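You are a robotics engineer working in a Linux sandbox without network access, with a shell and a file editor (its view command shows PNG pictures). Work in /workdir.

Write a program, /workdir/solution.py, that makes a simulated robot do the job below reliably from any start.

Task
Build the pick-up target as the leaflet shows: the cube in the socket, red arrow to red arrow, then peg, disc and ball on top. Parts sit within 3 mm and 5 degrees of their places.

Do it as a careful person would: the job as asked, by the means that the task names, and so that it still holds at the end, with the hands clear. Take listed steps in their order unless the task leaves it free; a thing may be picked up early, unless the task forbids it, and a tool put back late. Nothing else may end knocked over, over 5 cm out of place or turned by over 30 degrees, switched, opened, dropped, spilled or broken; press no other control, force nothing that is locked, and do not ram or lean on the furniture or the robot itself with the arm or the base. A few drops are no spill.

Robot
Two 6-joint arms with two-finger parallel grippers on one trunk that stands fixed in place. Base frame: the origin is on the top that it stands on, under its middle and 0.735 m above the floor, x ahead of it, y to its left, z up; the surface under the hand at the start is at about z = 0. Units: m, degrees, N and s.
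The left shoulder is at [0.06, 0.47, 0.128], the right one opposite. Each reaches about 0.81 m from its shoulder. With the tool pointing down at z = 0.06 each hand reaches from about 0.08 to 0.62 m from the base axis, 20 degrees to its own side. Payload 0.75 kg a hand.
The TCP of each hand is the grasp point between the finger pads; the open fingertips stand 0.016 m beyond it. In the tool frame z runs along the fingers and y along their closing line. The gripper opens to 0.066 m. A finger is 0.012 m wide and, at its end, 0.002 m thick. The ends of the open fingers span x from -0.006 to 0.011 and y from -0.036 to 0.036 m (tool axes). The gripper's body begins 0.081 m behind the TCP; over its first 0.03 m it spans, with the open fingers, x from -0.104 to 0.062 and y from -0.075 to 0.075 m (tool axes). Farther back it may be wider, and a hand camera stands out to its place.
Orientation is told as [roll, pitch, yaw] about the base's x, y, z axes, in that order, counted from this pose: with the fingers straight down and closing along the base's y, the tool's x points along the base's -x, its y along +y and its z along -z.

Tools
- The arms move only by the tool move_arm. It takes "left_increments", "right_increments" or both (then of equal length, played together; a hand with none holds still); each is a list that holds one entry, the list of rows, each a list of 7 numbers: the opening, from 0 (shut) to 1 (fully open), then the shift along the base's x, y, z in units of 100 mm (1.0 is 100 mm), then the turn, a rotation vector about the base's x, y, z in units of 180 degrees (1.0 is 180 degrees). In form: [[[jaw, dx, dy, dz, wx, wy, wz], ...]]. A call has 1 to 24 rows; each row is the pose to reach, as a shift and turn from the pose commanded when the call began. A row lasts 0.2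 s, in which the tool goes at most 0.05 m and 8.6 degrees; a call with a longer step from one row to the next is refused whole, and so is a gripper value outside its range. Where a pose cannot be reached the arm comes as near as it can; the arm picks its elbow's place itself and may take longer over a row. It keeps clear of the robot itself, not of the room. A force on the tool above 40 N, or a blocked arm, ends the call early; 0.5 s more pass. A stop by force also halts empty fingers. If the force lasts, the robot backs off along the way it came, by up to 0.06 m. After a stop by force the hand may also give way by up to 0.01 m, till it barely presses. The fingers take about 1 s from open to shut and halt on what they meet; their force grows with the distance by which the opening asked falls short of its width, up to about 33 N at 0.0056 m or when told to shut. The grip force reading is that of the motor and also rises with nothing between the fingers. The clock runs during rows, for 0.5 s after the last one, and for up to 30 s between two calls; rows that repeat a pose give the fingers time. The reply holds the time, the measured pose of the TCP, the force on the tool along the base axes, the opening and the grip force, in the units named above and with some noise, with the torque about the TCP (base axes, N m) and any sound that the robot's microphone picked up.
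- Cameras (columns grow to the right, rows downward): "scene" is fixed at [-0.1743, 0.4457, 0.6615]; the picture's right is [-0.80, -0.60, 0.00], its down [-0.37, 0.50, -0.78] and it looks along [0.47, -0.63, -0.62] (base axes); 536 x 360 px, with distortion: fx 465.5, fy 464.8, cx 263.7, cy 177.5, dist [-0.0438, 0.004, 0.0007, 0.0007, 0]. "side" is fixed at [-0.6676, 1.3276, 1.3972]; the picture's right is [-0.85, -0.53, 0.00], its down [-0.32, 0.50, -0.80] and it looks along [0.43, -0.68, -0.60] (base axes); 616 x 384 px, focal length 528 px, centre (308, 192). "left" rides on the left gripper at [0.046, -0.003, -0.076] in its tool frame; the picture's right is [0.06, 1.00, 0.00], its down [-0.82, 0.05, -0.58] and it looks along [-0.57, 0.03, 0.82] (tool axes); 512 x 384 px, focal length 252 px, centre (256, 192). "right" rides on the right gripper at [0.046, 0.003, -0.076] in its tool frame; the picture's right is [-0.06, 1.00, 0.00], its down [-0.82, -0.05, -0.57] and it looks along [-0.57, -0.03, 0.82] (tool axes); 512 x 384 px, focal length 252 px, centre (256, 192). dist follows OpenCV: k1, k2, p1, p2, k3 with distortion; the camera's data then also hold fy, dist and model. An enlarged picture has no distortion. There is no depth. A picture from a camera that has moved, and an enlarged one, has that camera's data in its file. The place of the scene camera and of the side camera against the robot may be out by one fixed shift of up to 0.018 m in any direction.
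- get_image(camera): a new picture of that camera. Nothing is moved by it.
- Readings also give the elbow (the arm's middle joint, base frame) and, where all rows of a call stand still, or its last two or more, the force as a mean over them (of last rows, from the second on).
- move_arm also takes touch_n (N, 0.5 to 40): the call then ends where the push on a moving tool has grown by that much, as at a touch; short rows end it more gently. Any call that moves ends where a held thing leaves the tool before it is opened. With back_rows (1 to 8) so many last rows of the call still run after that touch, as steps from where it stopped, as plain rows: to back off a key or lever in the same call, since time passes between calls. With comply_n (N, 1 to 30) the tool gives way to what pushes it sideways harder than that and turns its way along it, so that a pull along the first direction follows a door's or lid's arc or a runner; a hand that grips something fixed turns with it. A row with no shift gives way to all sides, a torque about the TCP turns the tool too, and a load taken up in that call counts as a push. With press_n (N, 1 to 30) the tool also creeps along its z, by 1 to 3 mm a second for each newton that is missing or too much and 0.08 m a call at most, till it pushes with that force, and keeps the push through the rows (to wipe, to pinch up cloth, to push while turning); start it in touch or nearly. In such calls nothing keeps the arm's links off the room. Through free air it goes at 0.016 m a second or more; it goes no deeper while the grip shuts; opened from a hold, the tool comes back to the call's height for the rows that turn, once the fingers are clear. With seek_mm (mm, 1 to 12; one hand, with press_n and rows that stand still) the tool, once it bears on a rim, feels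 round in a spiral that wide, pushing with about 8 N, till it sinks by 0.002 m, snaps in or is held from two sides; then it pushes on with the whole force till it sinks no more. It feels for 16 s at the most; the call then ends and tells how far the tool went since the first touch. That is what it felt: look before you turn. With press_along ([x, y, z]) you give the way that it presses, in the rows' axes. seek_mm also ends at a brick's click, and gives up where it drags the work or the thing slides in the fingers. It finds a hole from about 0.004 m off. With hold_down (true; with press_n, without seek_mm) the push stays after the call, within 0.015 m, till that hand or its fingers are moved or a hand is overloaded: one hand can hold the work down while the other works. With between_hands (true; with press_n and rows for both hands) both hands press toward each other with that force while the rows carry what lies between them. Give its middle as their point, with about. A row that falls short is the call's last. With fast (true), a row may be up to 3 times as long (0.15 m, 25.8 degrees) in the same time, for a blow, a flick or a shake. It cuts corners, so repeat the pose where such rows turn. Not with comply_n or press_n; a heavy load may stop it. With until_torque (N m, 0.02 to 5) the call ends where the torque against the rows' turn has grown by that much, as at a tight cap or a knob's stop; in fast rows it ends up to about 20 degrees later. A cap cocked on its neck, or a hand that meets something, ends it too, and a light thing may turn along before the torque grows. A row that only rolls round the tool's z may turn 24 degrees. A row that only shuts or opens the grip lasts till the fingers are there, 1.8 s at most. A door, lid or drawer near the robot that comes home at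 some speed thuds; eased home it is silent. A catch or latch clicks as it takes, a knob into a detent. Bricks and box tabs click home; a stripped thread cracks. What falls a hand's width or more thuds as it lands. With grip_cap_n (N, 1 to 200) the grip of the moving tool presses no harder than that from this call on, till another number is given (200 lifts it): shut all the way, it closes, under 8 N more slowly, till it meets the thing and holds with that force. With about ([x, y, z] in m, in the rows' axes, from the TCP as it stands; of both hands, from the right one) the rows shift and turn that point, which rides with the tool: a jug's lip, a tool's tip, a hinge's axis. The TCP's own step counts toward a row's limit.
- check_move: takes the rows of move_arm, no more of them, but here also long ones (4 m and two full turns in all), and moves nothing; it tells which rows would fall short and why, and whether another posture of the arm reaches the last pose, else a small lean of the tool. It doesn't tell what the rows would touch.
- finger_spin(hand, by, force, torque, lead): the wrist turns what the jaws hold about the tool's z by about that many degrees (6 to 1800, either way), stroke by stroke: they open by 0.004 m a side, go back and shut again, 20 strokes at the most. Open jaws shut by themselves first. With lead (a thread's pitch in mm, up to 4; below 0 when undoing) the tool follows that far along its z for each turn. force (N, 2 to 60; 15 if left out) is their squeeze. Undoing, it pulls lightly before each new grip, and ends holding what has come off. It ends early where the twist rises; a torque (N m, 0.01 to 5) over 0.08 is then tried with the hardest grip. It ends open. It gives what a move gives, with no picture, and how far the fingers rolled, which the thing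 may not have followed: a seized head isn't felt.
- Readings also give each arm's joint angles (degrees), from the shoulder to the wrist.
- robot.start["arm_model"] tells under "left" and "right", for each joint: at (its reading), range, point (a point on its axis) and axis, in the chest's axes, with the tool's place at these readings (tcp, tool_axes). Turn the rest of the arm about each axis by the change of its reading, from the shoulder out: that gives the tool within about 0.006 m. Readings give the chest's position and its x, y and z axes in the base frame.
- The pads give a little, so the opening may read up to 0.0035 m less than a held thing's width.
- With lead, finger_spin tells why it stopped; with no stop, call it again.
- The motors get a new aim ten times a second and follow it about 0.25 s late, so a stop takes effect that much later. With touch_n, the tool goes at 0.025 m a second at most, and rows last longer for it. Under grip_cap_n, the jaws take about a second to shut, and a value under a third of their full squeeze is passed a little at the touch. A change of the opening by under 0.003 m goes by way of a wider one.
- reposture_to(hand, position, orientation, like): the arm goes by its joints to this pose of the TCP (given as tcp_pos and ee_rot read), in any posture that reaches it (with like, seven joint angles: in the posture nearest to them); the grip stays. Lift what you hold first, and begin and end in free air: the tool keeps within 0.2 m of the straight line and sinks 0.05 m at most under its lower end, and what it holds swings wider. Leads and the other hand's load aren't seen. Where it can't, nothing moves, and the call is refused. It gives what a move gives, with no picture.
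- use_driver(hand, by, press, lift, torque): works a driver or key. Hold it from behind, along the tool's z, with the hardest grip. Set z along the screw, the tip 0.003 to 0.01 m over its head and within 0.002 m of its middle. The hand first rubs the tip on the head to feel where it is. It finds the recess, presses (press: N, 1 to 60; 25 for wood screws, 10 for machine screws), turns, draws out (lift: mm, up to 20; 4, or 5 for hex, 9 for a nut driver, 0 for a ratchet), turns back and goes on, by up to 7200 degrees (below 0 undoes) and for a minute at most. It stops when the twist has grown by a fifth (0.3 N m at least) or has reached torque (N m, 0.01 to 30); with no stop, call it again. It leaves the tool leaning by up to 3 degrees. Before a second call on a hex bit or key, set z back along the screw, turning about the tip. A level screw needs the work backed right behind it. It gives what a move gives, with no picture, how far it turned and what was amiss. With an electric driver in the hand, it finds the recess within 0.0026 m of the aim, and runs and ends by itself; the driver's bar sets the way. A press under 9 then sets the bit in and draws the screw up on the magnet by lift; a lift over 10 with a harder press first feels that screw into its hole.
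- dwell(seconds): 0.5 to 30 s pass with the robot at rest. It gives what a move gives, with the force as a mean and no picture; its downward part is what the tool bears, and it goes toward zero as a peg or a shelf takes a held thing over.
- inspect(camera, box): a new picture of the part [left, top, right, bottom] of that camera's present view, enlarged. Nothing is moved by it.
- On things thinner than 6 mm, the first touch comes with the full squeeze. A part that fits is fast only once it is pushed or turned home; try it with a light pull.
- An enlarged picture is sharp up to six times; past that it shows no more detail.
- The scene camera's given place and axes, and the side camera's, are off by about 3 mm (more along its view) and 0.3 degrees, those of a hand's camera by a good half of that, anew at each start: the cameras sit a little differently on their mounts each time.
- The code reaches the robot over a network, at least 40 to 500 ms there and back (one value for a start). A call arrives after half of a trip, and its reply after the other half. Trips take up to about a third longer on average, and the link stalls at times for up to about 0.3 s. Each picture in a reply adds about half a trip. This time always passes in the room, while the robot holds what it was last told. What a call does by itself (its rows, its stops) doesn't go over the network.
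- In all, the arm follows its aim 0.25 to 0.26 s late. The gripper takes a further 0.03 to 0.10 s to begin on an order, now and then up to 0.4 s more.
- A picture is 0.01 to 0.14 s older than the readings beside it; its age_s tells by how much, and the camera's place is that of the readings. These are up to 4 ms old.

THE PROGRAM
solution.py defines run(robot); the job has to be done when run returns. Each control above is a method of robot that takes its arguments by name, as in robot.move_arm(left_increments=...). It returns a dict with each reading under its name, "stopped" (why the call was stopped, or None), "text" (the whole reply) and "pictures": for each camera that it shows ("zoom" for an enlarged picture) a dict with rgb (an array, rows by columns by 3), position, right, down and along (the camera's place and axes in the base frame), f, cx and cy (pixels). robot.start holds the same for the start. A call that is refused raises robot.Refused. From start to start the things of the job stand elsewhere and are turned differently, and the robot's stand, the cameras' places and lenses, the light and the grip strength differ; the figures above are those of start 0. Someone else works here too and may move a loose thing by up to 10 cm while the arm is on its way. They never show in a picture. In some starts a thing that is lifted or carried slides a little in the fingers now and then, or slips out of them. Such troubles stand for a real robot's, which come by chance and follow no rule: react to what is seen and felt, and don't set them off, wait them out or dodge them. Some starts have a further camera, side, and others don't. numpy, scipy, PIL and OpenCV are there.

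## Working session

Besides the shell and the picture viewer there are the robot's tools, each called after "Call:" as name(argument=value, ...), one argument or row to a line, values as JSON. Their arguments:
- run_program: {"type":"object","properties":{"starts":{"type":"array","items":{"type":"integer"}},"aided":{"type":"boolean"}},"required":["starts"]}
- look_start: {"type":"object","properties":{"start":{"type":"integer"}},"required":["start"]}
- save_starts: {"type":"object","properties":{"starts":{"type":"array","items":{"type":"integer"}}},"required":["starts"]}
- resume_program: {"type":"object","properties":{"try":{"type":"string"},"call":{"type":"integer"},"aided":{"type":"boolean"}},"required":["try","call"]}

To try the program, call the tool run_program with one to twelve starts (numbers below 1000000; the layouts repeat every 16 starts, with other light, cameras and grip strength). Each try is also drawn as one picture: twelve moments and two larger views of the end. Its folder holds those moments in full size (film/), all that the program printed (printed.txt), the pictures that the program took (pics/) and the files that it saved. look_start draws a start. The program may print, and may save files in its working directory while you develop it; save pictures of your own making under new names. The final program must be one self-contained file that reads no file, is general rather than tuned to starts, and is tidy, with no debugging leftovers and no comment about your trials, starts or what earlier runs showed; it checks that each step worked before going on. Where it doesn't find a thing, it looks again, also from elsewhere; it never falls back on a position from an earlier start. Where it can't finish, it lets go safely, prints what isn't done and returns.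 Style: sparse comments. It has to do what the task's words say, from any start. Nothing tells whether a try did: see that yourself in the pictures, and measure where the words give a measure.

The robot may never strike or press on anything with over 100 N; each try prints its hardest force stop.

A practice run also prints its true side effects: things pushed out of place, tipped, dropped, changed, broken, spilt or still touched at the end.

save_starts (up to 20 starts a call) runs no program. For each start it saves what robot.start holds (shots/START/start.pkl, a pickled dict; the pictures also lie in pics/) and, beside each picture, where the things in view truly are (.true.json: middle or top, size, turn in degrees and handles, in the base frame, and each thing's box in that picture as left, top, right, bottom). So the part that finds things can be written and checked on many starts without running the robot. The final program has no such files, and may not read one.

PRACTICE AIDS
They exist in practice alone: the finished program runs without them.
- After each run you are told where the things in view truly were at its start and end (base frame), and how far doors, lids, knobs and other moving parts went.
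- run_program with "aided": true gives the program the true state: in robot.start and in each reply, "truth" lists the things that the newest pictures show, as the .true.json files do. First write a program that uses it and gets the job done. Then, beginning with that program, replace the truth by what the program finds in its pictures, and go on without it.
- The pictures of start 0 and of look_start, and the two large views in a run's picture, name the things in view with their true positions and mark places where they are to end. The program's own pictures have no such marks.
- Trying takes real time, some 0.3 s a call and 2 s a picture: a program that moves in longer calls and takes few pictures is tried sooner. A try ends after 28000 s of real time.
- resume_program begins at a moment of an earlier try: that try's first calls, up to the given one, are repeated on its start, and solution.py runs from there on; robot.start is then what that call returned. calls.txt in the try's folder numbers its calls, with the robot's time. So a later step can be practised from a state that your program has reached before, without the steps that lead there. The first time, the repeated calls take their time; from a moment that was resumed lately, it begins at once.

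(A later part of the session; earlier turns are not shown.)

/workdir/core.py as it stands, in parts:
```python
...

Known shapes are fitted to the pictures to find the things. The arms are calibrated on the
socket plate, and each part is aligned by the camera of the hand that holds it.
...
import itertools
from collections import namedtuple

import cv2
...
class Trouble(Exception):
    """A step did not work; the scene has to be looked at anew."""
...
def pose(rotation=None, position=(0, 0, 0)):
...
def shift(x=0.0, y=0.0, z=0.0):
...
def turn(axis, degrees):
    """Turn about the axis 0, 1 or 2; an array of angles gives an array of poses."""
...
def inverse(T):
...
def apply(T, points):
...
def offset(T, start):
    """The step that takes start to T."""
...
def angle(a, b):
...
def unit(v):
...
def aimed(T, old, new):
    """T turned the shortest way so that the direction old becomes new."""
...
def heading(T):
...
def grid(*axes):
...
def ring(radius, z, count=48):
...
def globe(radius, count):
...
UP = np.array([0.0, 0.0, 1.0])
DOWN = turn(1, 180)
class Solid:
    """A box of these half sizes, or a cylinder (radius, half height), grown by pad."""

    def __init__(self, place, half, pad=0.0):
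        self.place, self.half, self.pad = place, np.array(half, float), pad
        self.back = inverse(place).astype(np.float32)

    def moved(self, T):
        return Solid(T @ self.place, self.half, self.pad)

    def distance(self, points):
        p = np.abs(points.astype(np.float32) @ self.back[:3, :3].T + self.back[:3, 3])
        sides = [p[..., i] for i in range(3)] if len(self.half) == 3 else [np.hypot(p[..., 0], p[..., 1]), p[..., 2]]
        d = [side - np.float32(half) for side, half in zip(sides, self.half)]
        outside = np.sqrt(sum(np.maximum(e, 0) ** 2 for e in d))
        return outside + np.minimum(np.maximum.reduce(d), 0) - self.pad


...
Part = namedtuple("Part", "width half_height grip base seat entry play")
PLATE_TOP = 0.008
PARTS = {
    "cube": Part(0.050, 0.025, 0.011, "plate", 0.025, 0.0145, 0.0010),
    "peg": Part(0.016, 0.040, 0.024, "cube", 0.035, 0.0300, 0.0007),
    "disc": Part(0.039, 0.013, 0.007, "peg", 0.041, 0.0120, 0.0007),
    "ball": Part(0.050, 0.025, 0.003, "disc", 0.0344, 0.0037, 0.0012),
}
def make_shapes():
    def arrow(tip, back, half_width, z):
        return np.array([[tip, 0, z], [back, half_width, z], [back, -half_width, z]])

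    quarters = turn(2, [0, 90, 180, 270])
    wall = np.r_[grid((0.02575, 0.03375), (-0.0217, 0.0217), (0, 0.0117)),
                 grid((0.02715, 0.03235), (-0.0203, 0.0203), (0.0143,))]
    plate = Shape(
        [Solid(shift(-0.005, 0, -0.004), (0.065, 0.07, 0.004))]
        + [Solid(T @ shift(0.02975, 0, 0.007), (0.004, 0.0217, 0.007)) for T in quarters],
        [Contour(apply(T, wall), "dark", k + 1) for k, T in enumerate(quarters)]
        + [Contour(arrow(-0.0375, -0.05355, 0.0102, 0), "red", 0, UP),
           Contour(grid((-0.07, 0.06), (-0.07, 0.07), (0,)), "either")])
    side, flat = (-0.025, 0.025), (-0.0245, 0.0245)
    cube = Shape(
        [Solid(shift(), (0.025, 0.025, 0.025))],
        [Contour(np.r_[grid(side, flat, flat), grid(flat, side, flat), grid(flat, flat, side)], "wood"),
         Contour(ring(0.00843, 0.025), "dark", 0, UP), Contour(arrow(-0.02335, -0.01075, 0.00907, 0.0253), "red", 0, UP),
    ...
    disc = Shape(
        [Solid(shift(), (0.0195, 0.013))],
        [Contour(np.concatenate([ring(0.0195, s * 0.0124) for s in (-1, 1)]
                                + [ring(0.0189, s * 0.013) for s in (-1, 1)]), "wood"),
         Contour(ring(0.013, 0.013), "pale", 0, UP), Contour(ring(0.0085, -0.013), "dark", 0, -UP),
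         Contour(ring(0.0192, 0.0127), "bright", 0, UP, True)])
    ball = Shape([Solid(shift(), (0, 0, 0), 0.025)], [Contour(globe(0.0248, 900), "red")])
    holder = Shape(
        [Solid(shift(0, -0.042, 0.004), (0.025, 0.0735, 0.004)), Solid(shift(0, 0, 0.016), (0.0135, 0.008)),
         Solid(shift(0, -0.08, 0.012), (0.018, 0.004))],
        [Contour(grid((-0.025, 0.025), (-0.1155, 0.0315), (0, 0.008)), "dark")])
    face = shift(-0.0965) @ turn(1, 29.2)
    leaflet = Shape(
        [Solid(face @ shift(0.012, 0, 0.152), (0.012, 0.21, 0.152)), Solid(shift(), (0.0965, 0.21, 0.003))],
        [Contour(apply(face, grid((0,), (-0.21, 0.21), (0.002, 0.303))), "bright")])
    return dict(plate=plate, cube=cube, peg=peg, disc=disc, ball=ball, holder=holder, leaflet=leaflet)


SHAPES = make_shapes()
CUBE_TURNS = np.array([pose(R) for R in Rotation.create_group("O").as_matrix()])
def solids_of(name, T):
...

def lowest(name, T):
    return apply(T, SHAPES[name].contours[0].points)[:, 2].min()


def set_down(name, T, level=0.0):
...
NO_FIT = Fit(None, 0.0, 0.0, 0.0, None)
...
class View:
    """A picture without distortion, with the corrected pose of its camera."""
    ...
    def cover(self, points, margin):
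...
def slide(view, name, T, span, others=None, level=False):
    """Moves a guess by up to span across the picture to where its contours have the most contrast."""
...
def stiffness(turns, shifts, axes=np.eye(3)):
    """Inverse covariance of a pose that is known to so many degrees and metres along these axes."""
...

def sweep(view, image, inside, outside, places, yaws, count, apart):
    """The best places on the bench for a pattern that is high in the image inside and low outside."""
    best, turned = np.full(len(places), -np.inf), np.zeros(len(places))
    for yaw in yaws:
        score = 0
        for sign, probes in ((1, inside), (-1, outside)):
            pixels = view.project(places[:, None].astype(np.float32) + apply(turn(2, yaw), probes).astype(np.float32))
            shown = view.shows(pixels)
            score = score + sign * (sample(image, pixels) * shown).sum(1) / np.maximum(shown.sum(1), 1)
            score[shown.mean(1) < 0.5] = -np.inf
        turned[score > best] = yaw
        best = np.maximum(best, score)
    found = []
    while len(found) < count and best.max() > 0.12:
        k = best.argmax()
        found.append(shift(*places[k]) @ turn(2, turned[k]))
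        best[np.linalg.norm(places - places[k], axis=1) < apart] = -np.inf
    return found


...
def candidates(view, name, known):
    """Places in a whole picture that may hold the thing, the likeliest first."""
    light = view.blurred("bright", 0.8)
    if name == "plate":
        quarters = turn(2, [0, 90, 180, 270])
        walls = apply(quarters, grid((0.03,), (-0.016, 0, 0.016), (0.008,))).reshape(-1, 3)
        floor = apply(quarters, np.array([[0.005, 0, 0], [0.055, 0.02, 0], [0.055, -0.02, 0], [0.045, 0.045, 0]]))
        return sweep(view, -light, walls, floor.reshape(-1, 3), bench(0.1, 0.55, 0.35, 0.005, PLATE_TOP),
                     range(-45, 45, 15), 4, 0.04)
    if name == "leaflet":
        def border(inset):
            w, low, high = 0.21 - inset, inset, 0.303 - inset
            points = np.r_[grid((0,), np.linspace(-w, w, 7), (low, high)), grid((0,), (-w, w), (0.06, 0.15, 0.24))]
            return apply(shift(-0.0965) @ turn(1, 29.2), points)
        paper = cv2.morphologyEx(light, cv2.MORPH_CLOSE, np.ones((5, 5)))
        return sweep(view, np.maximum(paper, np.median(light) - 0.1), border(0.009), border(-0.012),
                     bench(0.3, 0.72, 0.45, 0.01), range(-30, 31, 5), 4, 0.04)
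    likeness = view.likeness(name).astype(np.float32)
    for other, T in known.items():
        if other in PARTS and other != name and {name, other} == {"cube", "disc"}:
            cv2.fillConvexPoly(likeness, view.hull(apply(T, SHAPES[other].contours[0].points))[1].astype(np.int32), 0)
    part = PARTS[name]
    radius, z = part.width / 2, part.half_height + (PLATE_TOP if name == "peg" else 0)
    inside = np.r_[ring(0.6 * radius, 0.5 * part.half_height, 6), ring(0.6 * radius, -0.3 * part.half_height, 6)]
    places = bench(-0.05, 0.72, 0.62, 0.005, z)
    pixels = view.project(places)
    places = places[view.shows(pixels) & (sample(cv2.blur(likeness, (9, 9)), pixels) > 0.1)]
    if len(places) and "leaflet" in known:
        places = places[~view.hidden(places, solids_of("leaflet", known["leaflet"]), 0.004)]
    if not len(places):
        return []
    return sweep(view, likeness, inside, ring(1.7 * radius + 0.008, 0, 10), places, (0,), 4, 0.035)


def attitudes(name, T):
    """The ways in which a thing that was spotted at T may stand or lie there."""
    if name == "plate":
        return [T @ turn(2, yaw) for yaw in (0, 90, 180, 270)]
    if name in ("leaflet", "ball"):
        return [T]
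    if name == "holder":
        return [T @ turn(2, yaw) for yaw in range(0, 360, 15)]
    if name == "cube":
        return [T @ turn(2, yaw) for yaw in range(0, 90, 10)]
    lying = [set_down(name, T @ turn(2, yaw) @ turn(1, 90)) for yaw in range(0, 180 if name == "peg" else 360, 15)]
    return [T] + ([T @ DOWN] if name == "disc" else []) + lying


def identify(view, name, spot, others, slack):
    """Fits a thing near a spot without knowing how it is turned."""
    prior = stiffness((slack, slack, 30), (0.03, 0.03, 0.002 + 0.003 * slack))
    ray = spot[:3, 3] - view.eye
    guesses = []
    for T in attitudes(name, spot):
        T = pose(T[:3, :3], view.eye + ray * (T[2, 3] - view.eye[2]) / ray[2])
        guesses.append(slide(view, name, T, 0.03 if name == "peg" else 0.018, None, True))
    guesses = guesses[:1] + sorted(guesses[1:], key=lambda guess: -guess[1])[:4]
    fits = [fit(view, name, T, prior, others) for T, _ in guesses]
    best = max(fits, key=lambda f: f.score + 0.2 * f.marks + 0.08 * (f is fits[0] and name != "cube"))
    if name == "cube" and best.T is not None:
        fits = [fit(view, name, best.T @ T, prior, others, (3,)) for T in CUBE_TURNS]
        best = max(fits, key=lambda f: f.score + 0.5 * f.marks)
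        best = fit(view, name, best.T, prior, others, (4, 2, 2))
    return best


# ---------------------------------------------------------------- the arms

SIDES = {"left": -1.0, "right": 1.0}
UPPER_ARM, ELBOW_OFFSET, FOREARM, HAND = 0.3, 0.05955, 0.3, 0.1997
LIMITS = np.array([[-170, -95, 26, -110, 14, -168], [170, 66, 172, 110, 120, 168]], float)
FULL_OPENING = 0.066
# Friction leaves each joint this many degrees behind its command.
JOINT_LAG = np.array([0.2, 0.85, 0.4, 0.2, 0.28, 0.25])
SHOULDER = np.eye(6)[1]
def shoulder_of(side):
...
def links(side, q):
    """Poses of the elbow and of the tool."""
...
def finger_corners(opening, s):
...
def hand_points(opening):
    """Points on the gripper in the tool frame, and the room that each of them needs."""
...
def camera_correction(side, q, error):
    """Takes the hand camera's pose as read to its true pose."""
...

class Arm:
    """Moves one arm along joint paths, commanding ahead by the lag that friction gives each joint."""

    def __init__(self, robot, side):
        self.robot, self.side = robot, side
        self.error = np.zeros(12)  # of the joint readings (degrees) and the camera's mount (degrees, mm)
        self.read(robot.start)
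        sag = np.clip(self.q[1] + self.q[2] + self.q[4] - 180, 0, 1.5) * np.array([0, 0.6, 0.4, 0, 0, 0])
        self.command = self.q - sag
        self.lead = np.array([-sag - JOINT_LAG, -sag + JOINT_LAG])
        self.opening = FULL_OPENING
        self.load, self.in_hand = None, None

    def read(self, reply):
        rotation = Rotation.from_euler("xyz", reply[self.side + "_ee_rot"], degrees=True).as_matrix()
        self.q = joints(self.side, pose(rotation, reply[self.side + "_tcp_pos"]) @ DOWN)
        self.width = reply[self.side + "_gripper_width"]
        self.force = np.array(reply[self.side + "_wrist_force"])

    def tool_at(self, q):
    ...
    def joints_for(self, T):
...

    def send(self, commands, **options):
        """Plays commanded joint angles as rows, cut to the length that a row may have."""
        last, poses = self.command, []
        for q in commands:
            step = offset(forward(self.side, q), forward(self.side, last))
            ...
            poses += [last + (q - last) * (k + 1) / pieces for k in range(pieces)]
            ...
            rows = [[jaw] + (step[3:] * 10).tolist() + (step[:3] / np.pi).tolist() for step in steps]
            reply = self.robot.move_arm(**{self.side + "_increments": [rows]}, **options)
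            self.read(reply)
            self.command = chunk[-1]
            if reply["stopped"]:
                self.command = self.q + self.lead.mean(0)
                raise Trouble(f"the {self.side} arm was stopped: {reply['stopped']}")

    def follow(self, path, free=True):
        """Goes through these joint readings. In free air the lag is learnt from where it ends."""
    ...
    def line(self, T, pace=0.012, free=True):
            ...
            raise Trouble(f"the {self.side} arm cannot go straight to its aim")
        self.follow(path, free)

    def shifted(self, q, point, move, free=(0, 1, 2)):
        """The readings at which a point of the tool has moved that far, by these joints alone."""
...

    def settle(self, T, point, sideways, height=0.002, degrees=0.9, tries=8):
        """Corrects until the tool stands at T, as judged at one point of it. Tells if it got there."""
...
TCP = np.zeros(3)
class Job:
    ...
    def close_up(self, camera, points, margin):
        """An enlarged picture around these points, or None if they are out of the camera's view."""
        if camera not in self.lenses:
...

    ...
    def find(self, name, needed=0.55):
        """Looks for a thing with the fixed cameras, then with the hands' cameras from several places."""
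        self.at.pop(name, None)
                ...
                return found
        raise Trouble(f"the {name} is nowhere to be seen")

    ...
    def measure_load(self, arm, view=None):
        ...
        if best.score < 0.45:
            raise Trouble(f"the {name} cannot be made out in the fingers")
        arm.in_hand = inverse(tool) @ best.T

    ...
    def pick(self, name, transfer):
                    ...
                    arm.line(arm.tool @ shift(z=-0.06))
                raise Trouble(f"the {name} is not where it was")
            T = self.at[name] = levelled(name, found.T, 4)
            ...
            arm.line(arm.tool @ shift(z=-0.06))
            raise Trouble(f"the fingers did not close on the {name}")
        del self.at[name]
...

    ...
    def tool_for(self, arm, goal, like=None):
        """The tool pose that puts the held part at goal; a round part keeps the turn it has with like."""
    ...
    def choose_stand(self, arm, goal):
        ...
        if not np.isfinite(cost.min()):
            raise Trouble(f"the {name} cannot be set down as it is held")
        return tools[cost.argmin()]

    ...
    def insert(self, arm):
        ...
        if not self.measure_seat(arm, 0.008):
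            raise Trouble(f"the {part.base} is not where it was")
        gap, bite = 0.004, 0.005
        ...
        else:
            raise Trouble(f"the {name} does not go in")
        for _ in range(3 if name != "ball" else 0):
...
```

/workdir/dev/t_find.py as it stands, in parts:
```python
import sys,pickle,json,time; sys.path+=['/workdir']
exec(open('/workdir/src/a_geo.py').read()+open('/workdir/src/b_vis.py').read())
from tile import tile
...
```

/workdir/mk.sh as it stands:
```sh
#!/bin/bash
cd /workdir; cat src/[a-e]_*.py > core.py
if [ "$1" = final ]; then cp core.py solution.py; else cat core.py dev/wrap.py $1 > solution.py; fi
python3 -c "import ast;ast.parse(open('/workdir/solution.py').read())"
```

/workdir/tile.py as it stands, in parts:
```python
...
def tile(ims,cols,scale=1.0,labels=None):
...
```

```bash
cd /workdir && cp -r src src_v1 && python3 - <<'EOF'
import re
p='src/a_geo.py'; s=open(p).read()
s=s.replace('''    """A box of these half sizes, or a cylinder (radius, half height), grown by pad."""

    def __init__(self, place, half, pad=0.0):
        self.place, self.half, self.pad = place, np.array(half, float), pad
        self.back = inverse(place).astype(np.float32)

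    def moved(self, T):
        return Solid(T @ self.place, self.half, self.pad)
''','''    """A box of these half sizes, or a cylinder (radius, half height), grown by pad."""

    def __init__(self, place, half, pad=0.0, ground=False):
        self.place, self.half, self.pad, self.ground = place, np.array(half, float), pad, ground
        self.back = inverse(place).astype(np.float32)

    def moved(self, T):
        return Solid(T @ self.place, self.half, self.pad, self.ground)
''')
s=s.replace('''    "peg": Part(0.016, 0.040, 0.024, "cube", 0.035, 0.0300, 0.0007),
    "disc": Part(0.039, 0.013, 0.007, "peg", 0.041, 0.0120, 0.0007),
    "ball": Part(0.050, 0.025, 0.003, "disc", 0.0344, 0.0037, 0.0012),''','''    "peg": Part(0.016, 0.040, 0.024, "cube", 0.037, 0.0280, 0.0006),
    "disc": Part(0.039, 0.013, 0.007, "peg", 0.039, 0.0140, 0.0006),
    "ball": Part(0.050, 0.025, 0.003, "disc", 0.034, 0.0040, 0.0012),''')
s=s.replace('"plate", 0.025, 0.0145, 0.0010)','"plate", 0.025, 0.0143, 0.0007)')
s=s.replace('''        [Solid(shift(-0.005, 0, -0.004), (0.065, 0.07, 0.004))]
        + [Solid(T @ shift(0.02975, 0, 0.007), (0.004, 0.0217, 0.007)) for T in quarters],''','''        [Solid(shift(-0.005, 0, -0.004), (0.065, 0.07, 0.004), ground=True)]
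        + [Solid(T @ shift(0.02975, 0, 0.007), (0.004, 0.0217, 0.007), ground=True) for T in quarters],''')
s=s.replace('''        [Solid(shift(0, -0.042, 0.004), (0.025, 0.0735, 0.004)), Solid(shift(0, 0, 0.016), (0.0135, 0.008)),
         Solid(shift(0, -0.08, 0.012), (0.018, 0.004))],''','''        [Solid(shift(0, -0.042, 0.004), (0.025, 0.0735, 0.004), ground=True),
         Solid(shift(0, 0, 0.016), (0.0135, 0.008)), Solid(shift(0, -0.08, 0.012), (0.018, 0.004), ground=True)],''')
s=s[:s.index('def lowest(name, T):')]+'''def set_down(name, T):
    return shift(z=-apply(T, SHAPES[name].contours[0].points)[:, 2].min()) @ T


def levelled(name, T, within):
    """The nearest attitude in which the thing rests on a level surface, if T is that near to it."""
    if name == "ball":
        return pose(None, T[:3, 3])
    if name == "cube":
        up = max(np.r_[T[:3, :3].T, -T[:3, :3].T], key=lambda v: v[2])
    elif abs(T[2, 2]) > 0.7:
        up = T[:3, 2] * np.sign(T[2, 2])
    else:
        up = unit(UP - T[2, 2] * T[:3, 2])
        T = pose(np.c_[up, np.cross(T[:3, 2], up), T[:3, 2]], T[:3, 3])
    return aimed(T, up, UP) if angle(up, UP) < within else T


def apart(name, T, other):
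    """Distance and angle between two poses of a thing, leaving out the turns that its shape does not show."""
    step = offset(T, other)
    tilt = angle(T[:3, 2], other[:3, 2])
    turned = {"ball": 0, "disc": tilt, "peg": min(tilt, 180 - tilt)}.get(name, np.degrees(np.linalg.norm(step[:3])))
    return np.linalg.norm(step[3:]), turned


'''
open(p,'w').write(s)

p='src/b_vis.py'; s=open(p).read()
s=s[:s.index('def attitudes(name, T):')]+'''def attitudes(name, T):
    """The ways in which a thing that was spotted at T may stand or lie there."""
    if name == "plate":
        return [T @ turn(2, yaw) for yaw in (0, 90, 180, 270)]
    if name in ("leaflet", "ball"):
        return [T]
    if name == "holder":
        return [T @ turn(2, yaw) for yaw in range(0, 360, 15)]
    if name == "cube":
        return [T @ turn(2, yaw) for yaw in range(0, 90, 10)]
    lying = [set_down(name, T @ turn(2, yaw) @ turn(1, 90)) for yaw in range(0, 180 if name == "peg" else 360, 15)]
    return [T] + ([T @ DOWN] if name == "disc" else []) + lying


def leanings(name, T):
    """The ways in which a part may have come to rest on or against other things."""
    if name == "ball":
        turns = [np.eye(4)]
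    elif name == "cube":
        turns = [turn(2, yaw) @ turn(1, a) @ turn(0, b) for yaw, a, b in grid(range(0, 90, 15), *[(-30, -15, 0, 15, 30)] * 2)]
    else:
        turns = [aimed(np.eye(4), UP, axis) for axis in globe(1, 150)[1:-1] if name == "disc" or axis[2] > -0.1]
    return [shift(*T[:2, 3], z) @ R for z in (0.03, 0.065) for R in turns]


def identify(view, name, spot, others, askew=False):
    """Fits a thing near a spot without knowing how it is turned."""
    prior = stiffness((20, 20, 30), (0.03, 0.03, 0.03)) if askew else stiffness((1, 1, 30), (0.03, 0.03, 0.005))
    ray = spot[:3, 3] - view.eye
    guesses = []
    for T in (leanings if askew else attitudes)(name, spot):
        T = pose(T[:3, :3], view.eye + ray * (T[2, 3] - view.eye[2]) / ray[2])
        guesses.append(slide(view, name, T, 0.03 if name == "peg" else 0.018, None, True))
    guesses = guesses[:1] + sorted(guesses[1:], key=lambda guess: -guess[1])[:12 if askew else 4]
    fits = [fit(view, name, T, prior, others, (12, 9, 9, 6, 4, 2, 2)[2 * (not askew):]) for T, _ in guesses]
    best = max(fits, key=lambda f: f.score + 0.2 * f.marks + 0.08 * (f is fits[0] and name != "cube" and not askew))
    if name in ("cube", "disc") and best.T is not None:
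        fits = [fit(view, name, best.T @ T, prior, others, (3,)) for T in (CUBE_TURNS if name == "cube" else (np.eye(4), DOWN))]
        best = max(fits, key=lambda f: f.score + 0.5 * f.marks)
        best = fit(view, name, best.T, prior, others, (4, 2, 2)) if best.T is not None else best
    return best


'''
s=s.replace("def sweep(view, image, inside, outside, places, yaws, count, apart):","def sweep(view, image, inside, outside, places, yaws):")
s=s.replace("while len(found) < count and best.max() > 0.12:","while len(found) < 4 and best.max() > 0.12:")
s=s.replace("axis=1) < apart] = -np.inf","axis=1) < 0.035] = -np.inf")
s=s.replace("""PLATE_TOP),
                     range(-45, 45, 15), 4, 0.04)""","""PLATE_TOP),
                     range(-45, 45, 15))""")
s=s.replace("range(-30, 31, 5), 4, 0.04)","range(-30, 31, 5))").replace("places, (0,), 4, 0.035)","places, (0,))")
open(p,'w').write(s)

p='src/c_arm.py'; s=open(p).read()
s=s.replace('''        self.load, self.in_hand = None, None
''','''        self.load, self.in_hand = None, None
        self.among_things = False
''')
s=s.replace('''        self.force = np.array(reply[self.side + "_wrist_force"])
''','')
s=s.replace('''    def send(self, commands, **options):''','''    def holds(self, name):
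        return abs(self.width - PARTS[name].width + 0.001) < 0.005

    def place_of(self, point, q=None):
        return apply(self.tool_at(self.q if q is None else q), point[None])[..., 0, :]

    def send(self, commands):''')
s=s.replace('''            reply = self.robot.move_arm(**{self.side + "_increments": [rows]}, **options)
            self.read(reply)
            self.command = chunk[-1]
            if reply["stopped"]:
                self.command = self.q + self.lead.mean(0)
                raise Trouble(f"the {self.side} arm was stopped: {reply['stopped']}")
''','''            try:
                reply = self.robot.move_arm(**{self.side + "_increments": [rows]})
            except self.robot.Refused as refusal:
                raise Trouble(f"a move of the {self.side} arm was refused: {refusal}")
            self.read(reply)
            self.command = self.q + self.lead.mean(0) if reply["stopped"] else chunk[-1]
            if self.load and not self.holds(self.load):
                name, self.load = self.load, None
                raise Trouble(f"the {name} slipped out of the fingers")
            if reply["stopped"]:
                raise Trouble(f"the {self.side} arm was stopped: {reply['stopped']}")
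''')
s=s.replace("        self.follow(path, free)\n","        self.follow(list(path) + [path[-1]], free)\n")
s=s[:s.index('    def shifted(self')]+'''    def settle(self, T, tolerance, tries):
        """Corrects until the TCP stands within the tolerance of T."""
        for _ in range(tries):
            miss = offset(T, self.tool)
            if np.linalg.norm(miss[3:]) < tolerance and np.linalg.norm(miss[:3]) < np.radians(1.5):
                break
            self.follow([self.joints_for(T)] * 2)

    def lowered(self, q, point, z):
        """The readings at which the shoulder alone has brought a point of the tool to the height z."""
        for _ in range(2):
            here, there = self.place_of(point, q + np.outer((0, 0.1), SHOULDER))[:, 2]
            q = q + SHOULDER * 0.1 * (z - here) / (there - here)
        return q

    def poise(self, T, point, sideways, gap):
        """Stands a gap above T, so that lowering by the shoulder alone brings a point of the tool to its place."""
        aim = apply(T, point[None])[0]

        def miss(q):
            return (aim - self.place_of(point, self.lowered(q, point, aim[2])))[:2]

        for attempt in range(14):
            q = self.q.copy()
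            there = self.lowered(q, point, aim[2])
            askew = np.linalg.norm(offset(T, self.tool_at(there))[:3]) > np.radians(1)
            # The first small move after a long one takes up the joints' slack, so one is always made.
            if attempt and not askew and np.hypot(*miss(q)) < sideways:
                break
            if askew:
                wanted = self.joints_for(T)
                q = np.where((np.abs(wanted - there) > 0.25) & (SHOULDER == 0), wanted, q)
            slopes = np.array([miss(q) - miss(q + 0.1 * np.eye(6)[joint]) for joint in (0, 2)]).T / 0.1
            step = np.clip(np.linalg.solve(slopes, miss(q)), -3, 3)
            size = np.abs(step) * np.linalg.norm(slopes, axis=0)
            q[[0, 2]] += step * ((size > 0.7 * sideways) | (size == size.max()))
            if not 0.6 * gap < self.place_of(point, q)[2] - aim[2] < 2 * gap:
                q = self.lowered(q, point, aim[2] + 1.3 * gap)
            self.follow([q] * 2)

    def lower(self, point, z):
        """Lowers a point of the tool by the shoulder alone, which moves without jumps."""
        self.follow(np.linspace(self.q, self.lowered(self.q, point, z), 7)[1:], False)

    def press_down(self, z):
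        """Lowers the tool to about the height z, until it sinks no more."""
        for _ in range(8):
            before = self.tool[2, 3]
            self.line(shift(z=-np.clip(before - z + 0.003, 0.003, 0.012)) @ self.tool, 0.004, False)
            if before - self.tool[2, 3] < 0.001:
                break

    def relax(self):
        self.send([self.q + self.lead.mean(0)] * 2)

    def set_jaws(self, opening):
        self.opening = opening
        self.send([self.command] * 3)


'''
open(p,'w').write(s)
EOF
cat > src/d_plan.py <<'EOF'
# ---------------------------------------------------------------- planning

# What it costs to set a part down and take it again, against an awkward or cramped grip.
HANDLING = 3.5
APPROACH = 0.075
Move = namedtuple("Move", "cost name arm start grip goal")
# The robot's own camera mast and arm bases.
FIXTURES = ([Solid(shift(), (0.05, 0.11)), Solid(shift(z=0.05) @ turn(1, -13) @ shift(z=0.3), (0.03, 0.3))]
            + [Solid(shift(0.06, 0.47 * s), half) for s in (-1, 1) for half in ((0.075, 0.16), (0.11, 0.02))])


def make_grips(name):
    """Tool poses in the part's frame by side, turn about its axis and slant; the cost of each slant at the seat."""
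    yaws = turn(2, np.arange(0, 360, 15))
    turns = {"cube": CUBE_TURNS[:, None], "disc": np.array([yaws, DOWN @ yaws])}.get(name, yaws[None])
    tilts, backs = grid((-40, -30, -20, -10, 0, 8, 15, 22, 30, 40, 50), (0, 0.014) if name == "peg" else (0,)).T
    slants = turn(1, -tilts) @ DOWN
    slants[:, :3, 3] = PARTS[name].grip * UP - backs[:, None] * slants[:, :3, 2]
    cost = (tilts / 40) ** 2 if name == "ball" else ((tilts - 8) / 20) ** 2 + backs / 0.007
    if name in ("peg", "disc"):
        cost += np.maximum(-tilts, 0) / 5  # the fingers would hide what lies below
    return turns[:, :, None] @ slants, cost


GRIPS, SLANT_COSTS = ({name: make_grips(name)[k] for name in PARTS} for k in (0, 1))


def opening_for(name):
    return min(PARTS[name].width + 0.022, FULL_OPENING)


def rise_for(name):
    return PARTS[name].entry + 0.03


def clearances(arm, q, opening, solids, load=np.zeros((0, 3))):
    """For each set of readings, the room to the nearest thing and to the ground."""
    points, needed = hand_points(opening)
    elbow, tool = links(arm.side, q + arm.error[:6])
    forearm = grid((0,), (0,), np.linspace(0, FOREARM, 7))
    world = np.concatenate([apply(tool, np.r_[points, load]), apply(elbow, forearm)], 1)
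    needed = np.r_[needed, np.zeros(len(load)), np.full(len(forearm), 0.045)]
    room = [np.full(len(q), 0.1), (world[..., 2] - needed).min(1)]
    for solid in solids:
        near = solid.distance(world[:, ::-5]).min(1) < 0.13
        if near.any():
            nearest = room[solid.ground]
            nearest[near] = np.minimum(nearest[near], (solid.distance(world[near]) - needed).min(1))
    return room


def posture_cost(q):
    within = ((q > LIMITS[0]) & (q < LIMITS[1])).all(-1)
    strain = (np.maximum(55 - q[..., 2], 0) / 22) ** 2 + (np.maximum(35 - q[..., 4], 0) / 20) ** 2
    return np.where(within, strain + (q[..., 3] / 50) ** 2 + 0.3 * (q[..., 5] / 120) ** 2, np.inf)


def stand_costs(arm, name, tools, solids):
    """The cost of taking or setting a part with each of these tool poses, by posture and room."""
    shape, tools = tools.shape[:-2], tools.reshape(-1, 4, 4)
    cost = np.full(len(tools), np.inf)
    usable = np.flatnonzero((tools[:, 2, 2] < -0.55) & (np.abs(tools[:, 2, 1]) < 0.26))
    for k in np.array_split(usable, len(usable) // 150 + 1) if len(usable) else []:
        T = tools[k]
        stages = [T, shift(z=rise_for(name)) @ T] + [T @ shift(z=-d) for d in (0.02, 0.045, APPROACH)]
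        q = arm.joints_for(np.stack(stages, 1))
        cost[k] = posture_cost(q).max(1) + 1 + T[:, 2, 2] + (T[:, 2, 1] / 0.15) ** 2
        cost[k[np.abs(q - q[:, :1]).max((1, 2)) > 60]] = np.inf
        k, q = k[np.isfinite(cost[k])], q[np.isfinite(cost[k])]
        if len(k):
            room, ground = (c.reshape(len(k), -1).min(1) for c in clearances(arm, q.reshape(-1, 6), opening_for(name), solids))
            crowding = 4 * (np.maximum(0.022 - room, 0) / 0.016) ** 3 + (np.maximum(0.005 - ground, 0) / 0.003) ** 2
            cost[k] += np.where((room > 0.0015) & (ground > 0.0008), crowding, np.inf)
    return cost.reshape(shape)


def grip_costs(arms, name, places, solids):
    """The cost of every grip of a part, by place, arm and grip."""
    tools = np.array(places)[:, None, None, None] @ GRIPS[name]
    return np.stack([stand_costs(arm, name, tools, solids) for arm in arms], 1)


def merged(name, costs):
    """The least cost among grips that differ only by a turn which the part's shape does not show."""
    return costs.min((-2, -1) if name == "ball" else -2, keepdims=True)


def with_onward_costs(name, rest_costs, seat_costs):
    """Adds to the cost of setting a part down at each rest that of the moves from there to its seat."""
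    onward = merged(name, seat_costs)
    for _ in range(3):
        total = rest_costs + (rest_costs + onward).min((1, 2, 3, 4), keepdims=True) + HANDLING
        onward = np.minimum(onward, merged(name, total).min(0))
    return total


def best_move(arms, name, T, solids, goals, goal_costs):
    """The cheapest way for one arm to take a part at T and set it at one of the goals."""
    starts = [T, T @ DOWN] if name == "peg" else [T]
    total = grip_costs(arms, name, starts, solids)[:, None] + merged(name, goal_costs)
    k = np.unravel_index(total.argmin(), total.shape)
    return Move(total[k], name, arms[k[2]], starts[k[0]], GRIPS[name][k[3:]], goals[k[1]])


def rests(name, T, spots):
    """Poses of a part on these spots of the bench that are no less upright than T."""
    if name == "cube":
        turns = [turn(2, yaw) @ R for yaw in (0, 30, 60) for R in CUBE_TURNS]
    else:
        turns = [np.eye(4)] + [DOWN] * (name == "disc") + [turn(2, yaw) @ turn(1, 90) for yaw in range(0, 360, 30)]
    upright = 1 if name == "ball" else abs(T[2, 2]) if name == "peg" else T[2, 2]
    turns = [set_down(name, R) for R in turns if R[2, 2] > upright - 0.6]
    return [shift(*spot[:2]) @ R for spot in spots[:max(5, 150 // len(turns))] for R in turns]


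def route(arm, end, solids):
    """A joint path to the readings end that keeps clear of the solids."""
    pace = {None: 0.03, "ball": 0.012}.get(arm.load, 0.018)

    def sampled(stops):
        path = []
        for a, b in zip(stops, stops[1:]):
            tools = arm.tool_at(np.linspace(a, b, 7))
            steps = np.array([offset(*pair) for pair in zip(tools[1:], tools)]).reshape(-1, 2, 3)
            count = int((np.linalg.norm(steps, axis=2) / (np.radians(6), pace)).max(1).sum()) + 1
            path += list(np.linspace(a, b, count + 1)[1:])
        return np.array(path)

    def withdrawn(q, up, inward):
        T = arm.tool_at(q)
        home = unit((shoulder_of(arm.side) - T[:3, 3]) * (1, 1, 0))
        return arm.joints_for(shift(*(up * UP + inward * home)) @ T)

    load = np.zeros((0, 3))
    if arm.load:
        points = SHAPES[arm.load].contours[0].points
        load = apply(arm.in_hand, points[::len(points) // 40 + 1])
    start, opening = arm.q, max(arm.width, arm.opening)
    ends = np.minimum(*clearances(arm, np.array([start, end]), opening, solids, load))
    options = [[start, end]]
    for up, inward in itertools.product((0, 0.03, 0.07, 0.12, 0.18), (0, 0.05, 0.12, 0.2)):
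        a, b = withdrawn(start, up, inward), withdrawn(end, up, inward)
        first, last = withdrawn(start, min(up, 0.05), 0), withdrawn(end, min(up, 0.05), 0)
        options += [[start, a, end], [start, b, end], [start, a, b, end], [start, first, a, b, last, end]]
    options = [stops for stops in options if all(np.isfinite(posture_cost(q)) for q in stops[1:-1])]
    best, best_spare = None, -np.inf
    for path in sorted((sampled(stops) for stops in options), key=len):
        room = np.minimum(*clearances(arm, path, opening, solids, load))
        tips = arm.tool_at(path)[:, :3, 3]
        away = [np.linalg.norm(tips - arm.tool_at(q)[:3, 3], axis=1) for q in (start, end)]
        wanted = np.minimum(0.03, np.minimum(*(e - 0.004 + 0.2 * d for e, d in zip(ends, away))))
        spare = (room - wanted).min()
        if spare > best_spare:
            best, best_spare = path, spare
        if spare >= 0:
            break
    if best_spare < -0.018:
        raise Trouble(f"there is no clear way for the {arm.side} arm")
    return list(best) + [end]


EOF
cat > src/e_job.py <<'EOF'
# ---------------------------------------------------------------- looking

class Scene:
    """Keeps where the things are, and measures them with the cameras."""

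    def __init__(self, robot, arms):
        self.robot, self.arms = robot, arms
        self.fixed_cameras = {name: np.eye(4) for name in ("scene", "side") if name in robot.start["pictures"]}
        self.sizes = {name: np.array(p["rgb"].shape[1::-1]) for name, p in robot.start["pictures"].items()}
        self.lenses = {}
        self.at = {}

    def solids(self, *without):
        return [s for name, T in self.at.items() if name not in without for s in solids_of(name, T)] + FIXTURES

    def occluders(self, name):
        held = [s for arm in self.arms.values() if arm.load not in (None, name)
                for s in solids_of(arm.load, arm.tool @ arm.in_hand)]
        return self.solids(name) + held

    def view(self, camera, picture):
        if camera in self.fixed_cameras:
            return View(picture, self.fixed_cameras[camera])
        arm = self.arms[camera]
        view = View(picture, camera_correction(camera, arm.q, arm.error))
        for s in (-1, 1):
            root = grid((-0.02, 0.029), s * (arm.width / 2 + np.array([0, 0.03])), (-0.052, -0.06))
            for corners in (finger_corners(arm.width, s), root):
                view.cover(apply(arm.tool, corners), view.f * 0.018)
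        return view

    def carrier(self, camera):
        return self.arms[camera].tool if camera in self.arms else self.fixed_cameras[camera]

    def whole(self, camera):
        view = self.view(camera, self.robot.get_image(camera=camera)["pictures"][camera])
        self.lenses[camera] = (inverse(self.carrier(camera)) @ view.T, view.f, view.centre)
        return view

    def close_up(self, camera, points, margin):
        """An enlarged picture around these points, or None if they are out of the camera's view."""
        if camera not in self.lenses:
            self.whole(camera)
        mount, f, centre = self.lenses[camera]
        c, size = apply(inverse(self.carrier(camera) @ mount), points), self.sizes[camera]
        if c[:, 2].min() < 0.015:
            return None
        pixels, pad = c[:, :2] / c[:, 2:] * f + centre, margin * f / c[:, 2].mean()
        low, high = np.maximum(pixels.min(0) - pad, 0), np.minimum(pixels.max(0) + pad, size)
        if (high - low).min() < 8:
            return None
        extent = size * np.clip(((high - low) / size).max(), 0.19, 0.98)
        low = np.clip((low + high - extent) / 2, 0, size - extent)
        box = [int(v) for v in np.r_[low, low + extent]]
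        return self.view(camera, self.robot.inspect(camera=camera, box=box)["pictures"]["zoom"])

    def track(self, camera, name, T, span, slack=1.0):
        """Measures a thing that should be within span of T, and tilted from it by about slack at most."""
        view = self.close_up(camera, apply(T, np.concatenate([c.points for c in SHAPES[name].contours])), span + 0.004)
        if view is None:
            return NO_FIT
        others = self.occluders(name)
        prior = stiffness((slack, slack, 8), (0.02, 0.02, 0.002 + 0.002 * slack))
        return fit(view, name, slide(view, name, T, span, others, True)[0], prior, others)

    def spot(self, camera, name, likely=(), askew=False):
        """Searches the likely places and the whole picture of one camera for a thing."""
        view = self.whole(camera)
        reach = {"leaflet": 0, "plate": 0.085, "peg": 0.05}.get(name, 0.035) + 0.01 * askew
        best = NO_FIT
        for place in list(likely) + candidates(view, name, self.at):
            close = self.close_up(camera, place[:3, 3] + globe(reach, 40), 0.012) if reach else view
            if close is not None:
                found = identify(close, name, place, self.occluders(name), askew)
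                if found.score > best.score and found.seen > 0.3:
                    best = found
            if best.score > 0.72:
                break
        return best

    def is_still_there(self, name, tolerance):
        """Asks the fixed cameras whether a thing is where it was."""
        for camera in self.fixed_cameras if name in self.at else ():
            found = self.track(camera, name, self.at[name], 0.012)
            if found.score > 0.6 and found.seen > 0.3:
                distance, turned = apart(name, found.T, self.at[name])
                return distance < tolerance and turned < 10
        return False

    def measure_load(self, arm):
        """Measures how the part sits in the fingers, where it may have slid or swung."""
        name, tool, others = arm.load, arm.tool, self.occluders(arm.load)
        T, points = tool @ arm.in_hand, SHAPES[name].contours[0].points
        prior, reaches = stiffness((2, 12, 3), (0.006, 0.002, 0.008), tool[:3, :3]), (12, 8, 5, 3, 2, 2)
        view = self.close_up(arm.side, apply(T, points), 0.008)
        best = NO_FIT if view is None else fit(view, name, T, prior, others, reaches)
        if best.score < 0.7:
            view = self.close_up(arm.side, apply(T, points), 0.025) or self.whole(arm.side)
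            for sunk, swung in itertools.product((0, 0.008, 0.016, 0.026), (0, -12, 12, -28, 28)):
                guess = slide(view, name, shift(z=-sunk) @ tool @ turn(1, swung) @ arm.in_hand, 0.006, others)[0]
                best = max(best, fit(view, name, guess, prior, others, reaches), key=lambda f: f.score)
                if best.score > 0.8:
                    break
        if best.score < 0.45:
            raise Trouble(f"the {name} cannot be made out in the fingers")
        arm.in_hand = inverse(tool) @ best.T

    def seat_of(self, name):
        part = PARTS[name]
        return shift(*apply(self.at[part.base], part.seat * UP[None])[0]) @ turn(2, heading(self.at["plate"]))

    def measure_base(self, arm, name, span):
        """Measures the thing that a part goes on, and tells whether it was seen."""
        base = PARTS[name].base
        found = self.track(arm.side, base, self.at[base], span, 1.5 if base in ("peg", "disc") else 0.5)
        seen = found.score > 0.55 and found.seen > 0.12
        if seen:
            self.at[base] = found.T
        return seen

    def is_seated(self, arm, name):
        """Measures a part against the thing below it from where the hand is."""
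        tolerance = 0.003 if self.measure_base(arm, name, 0.005) else 0.005
        found = self.track(arm.side, name, self.at[name], 0.008, 2)
        if found.score < 0.55:
            return False
        self.at[name], seat = found.T, self.seat_of(name)
        miss = (found.T - seat)[:3, 3]
        if max(np.hypot(*miss[:2]), abs(miss[2])) > tolerance or apart(name, found.T, seat)[1] > 5:
            return False
        if name == "cube" and found.marks < 0.65:
            return False
        self.at[name] = pose(seat[:3, :3], np.r_[found.T[:2, 3], seat[2, 3]])
        return True

    def free_spots(self, name, near):
        """Places on the bench with room for a part and for the hand, the handiest first."""
        plate = self.at["plate"][:3, 3]
        spots = grid(np.arange(0.11, plate[0] + 0.14, 0.02), plate[1] + np.arange(-0.3, 0.31, 0.02), (0.015,))
        room = np.min([solid.distance(spots) for solid in self.solids(name)], 0)
        cost = (np.maximum(0.1 - room, 0) / 0.03) ** 2 + 5 * np.linalg.norm(spots - near, axis=1) + 3 * np.abs(spots[:, 1])
        cost[(room < 0.055) | (np.linalg.norm(spots - plate, axis=1) < 0.14)] = np.inf
        chosen = []
        while len(chosen) < 10 and np.isfinite(cost.min()):
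            chosen.append(spots[cost.argmin()])
            cost[np.linalg.norm(spots - chosen[-1], axis=1) < 0.07] = np.inf
        if not chosen:
            raise Trouble(f"there is no free spot for the {name}")
        return chosen


# ---------------------------------------------------------------- the job

class Job:
    def __init__(self, robot):
        self.arms = {side: Arm(robot, side) for side in SIDES}
        self.scene = Scene(robot, self.arms)
        self.at = self.scene.at
        self.calibrated = False
        self.built = []
        self.missed = Counter()

    # ------------------------------------------------------------ getting about

    def obstacles(self, *without):
        """What the arms have to keep clear of; nothing is known of the room behind the leaflet."""
        solids = self.scene.solids(*without)
        if "leaflet" in self.at:
            solids.append(Solid(shift(self.at["leaflet"][0, 3] + 0.3), (0.2, 1, 1)))
        return solids

    def go(self, arm, T):
        hands = [Solid(other.tool @ shift(z=-0.1), (0.11, 0.12)) for other in self.arms.values() if other is not arm]
        arm.follow(route(arm, arm.joints_for(T), self.obstacles() + hands))

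    def park(self, arm):
        T = shift(0.38, shoulder_of(arm.side)[1], 0.2) @ DOWN
        if np.linalg.norm((arm.tool - T)[:3, 3]) > 0.05:
            self.go(arm, T)

    def travel(self, arm, T):
        for other in self.arms.values():
            if other is not arm:
                self.park(other)
        self.go(arm, T)

    def look_at(self, arm, target, roll, tilt, distance):
        """Goes to a clear pose near the one asked for, from which the hand's camera sees the target."""
        line = target - shoulder_of(arm.side)
        options = grid(roll + np.arange(-30, 31, 15), np.arange(-10, 51, 6), distance + np.array([0, 0.04, 0.08]))
        tools = (shift(*target) @ turn(2, np.degrees(np.arctan2(line[1], line[0]))) @ turn(1, -options[:, 1])
                 @ turn(2, options[:, 0]) @ DOWN)
        ahead = HAND_CAMERA + options[:, 2:] * unit(np.array([-0.24, 0, 1]))
        tools[:, :3, 3] -= (tools[:, :3, :3] @ ahead[..., None])[..., 0]
        q = arm.joints_for(tools)
        cost = (((options - (roll, tilt, distance)) / (25, 20, 0.06)) ** 2).sum(1) + posture_cost(q)
        cost[np.minimum(*clearances(arm, q, FULL_OPENING, self.obstacles())) < 0.04] = np.inf
        if np.isinf(cost.min()):
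            return False
        arm.opening = FULL_OPENING
        self.travel(arm, tools[cost.argmin()])
        return True

    def nearer_first(self, T):
        return sorted(self.arms.values(), key=lambda arm: np.linalg.norm(shoulder_of(arm.side) - T[:3, 3]))

    # ------------------------------------------------------------ finding

    def search(self, cameras, name, likely=()):
        """Notes where a thing is, if one of these cameras sees it."""
        best = NO_FIT
        for askew in (False, True) if name in PARTS and self.calibrated else (False,):
            for camera in cameras:
                if best.score < 0.72:
                    found = self.scene.spot(camera, name, likely, askew)
                    best = found if found.score - 0.1 * askew > best.score else best
        if best.score > (0.4 if name == "leaflet" else 0.55):
            self.at[name] = levelled(name, best.T, 5)
            self.marks = best.marks
        return name in self.at

    def find(self, name):
        """Looks for a thing with the fixed cameras, then with the hands' cameras from several places."""
        self.at.pop(name, None)
        likely = [self.scene.seat_of(name)] if name == self.next_part() and self.missed[name] else []
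        if self.missed[name] % 3 < 2 and self.search(self.scene.fixed_cameras, name, likely):
            return
        for bearing, out, z in ((65, 0.27, 0.25), (30, 0.24, 0.28), (95, 0.25, 0.22), (-5, 0.22, 0.28)):
            for side, arm in self.arms.items():
                lookout = shift(*shoulder_of(side)[:2], z) @ turn(2, SIDES[side] * bearing) @ shift(out) @ turn(1, 12) @ DOWN
                arm.opening = FULL_OPENING
                with suppress(Trouble):
                    self.travel(arm, lookout)
                if self.search([side], name, likely):
                    return
        self.missed[name] += 1
        raise Trouble(f"the {name} is nowhere to be seen")

    def find_holder(self):
        foot = shift(*self.at["peg"][:2, 3])
        view = self.scene.close_up("scene", foot[:3, 3] + ring(0.12, 0), 0.0)
        found = NO_FIT if view is None else identify(view, "holder", foot, self.scene.occluders("holder"))
        if found.score > 0.4:
            self.at["holder"] = levelled("holder", found.T, 6)

    def examine(self, name):
        """Goes to look whether a part sits in its place."""
        seat = self.scene.seat_of(name)
        return any(self.look_at(arm, seat[:3, 3], 0, 20, 0.19) and self.scene.is_seated(arm, name)
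                   for arm in self.nearer_first(seat))

    def take_stock(self):
        """Checks the top of what is built, and finds the loose parts anew if they are not where they were."""
        while self.built and not self.scene.is_still_there(self.built[-1], 0.008) and not self.examine(self.built[-1]):
            del self.at[self.built.pop()]
            self.get_clear()
        for name in SEARCH_ORDER:
            if name not in self.built and not self.scene.is_still_there(name, 0.012):
                self.get_clear()
                self.find(name)
        name = self.next_part()
        if name and apart(name, self.at[name], self.scene.seat_of(name))[0] < 0.012 and self.examine(name):
            self.built.append(name)
            self.get_clear()
            self.take_stock()

    # ------------------------------------------------------------ calibrating

    def calibrate(self):
        """Finds the errors of the joint readings and of the cameras' places from several views of the plate."""
        for name in ("leaflet", "plate") + SEARCH_ORDER:
            self.find(name)
        plate, sightings = self.at["plate"], []
        for side, arm in self.arms.items():
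            before = len(sightings)
            for stand in ((0, 0, 0.29), (60, 0, 0.23), (0, 28, 0.23), (-60, 0, 0.23), (0, 5, 0.21)):
                if not self.look_at(arm, plate[:3, 3], *stand):
                    continue
                found = self.scene.track(side, "plate", plate, *((0.05, 5) if len(sightings) == before else (0.02, 3)))
                if found.score > 0.6:
                    sightings.append(sighting(arm, found))
                    plate = solve_errors(self.arms, sightings, self.at["plate"])
            if len(sightings) < before + 2:
                raise Trouble(f"the {side} hand did not get a good view of the plate")
        self.get_clear()
        correction = shift(*(plate - self.at["plate"])[:3, 3])
        self.at.update({name: correction @ T for name, T in self.at.items()}, plate=plate)
        for camera, T in self.scene.fixed_cameras.items():
            found = self.scene.track(camera, "plate", plate, 0.04, 4)
            self.scene.fixed_cameras[camera] = (shift(*(plate - found.T)[:3, 3]) if found.score > 0.5 else correction) @ T
        self.calibrated = True
        for name in SEARCH_ORDER:
            self.find(name)
        self.find_holder()

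    # ------------------------------------------------------------ choosing the next move

    def next_part(self):
        return next((name for name in PARTS if name not in self.built), None)

    def resting_places(self, name, T):
        return rests(name, T, self.scene.free_spots(name, T[:3, 3]))

    def move_to_seat(self, name, *ignored):
        """The move that brings a part to its seat, or to a rest from which that is easier."""
        arms, T, solids = list(self.arms.values()), self.at[name], self.obstacles(name, *ignored)
        goals = [self.scene.seat_of(name)]
        costs = grip_costs(arms, name, goals, solids) + SLANT_COSTS[name]
        move = best_move(arms, name, T, solids, goals, costs)
        if move.cost > HANDLING + 1:
            detours = self.resting_places(name, T)
            costs = np.r_[costs, with_onward_costs(name, grip_costs(arms, name, detours, solids), costs)]
            move = best_move(arms, name, T, solids, goals + detours, costs)
        return move._replace(goal=None) if move.goal is goals[0] else move

    def move_aside(self, name):
        arms, T, solids = list(self.arms.values()), self.at[name], self.obstacles(name)
        goals = self.resting_places(name, T)
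        distances = np.linalg.norm(np.array(goals)[:, :3, 3] - T[:3, 3], axis=1).reshape(-1, 1, 1, 1, 1)
        return best_move(arms, name, T, solids, goals, grip_costs(arms, name, goals, solids) + 5 * distances)

    def gets_boxed_in(self, name):
        """Whether a part lies so near the socket that it would be hard to take once its turn has come."""
        arms, solids, T = list(self.arms.values()), self.obstacles(name), self.at["plate"]
        tower = []
        for below in itertools.takewhile(lambda other: other != name, PARTS):
            T = T @ shift(z=PARTS[below].seat)
            tower += solids_of(below, T)
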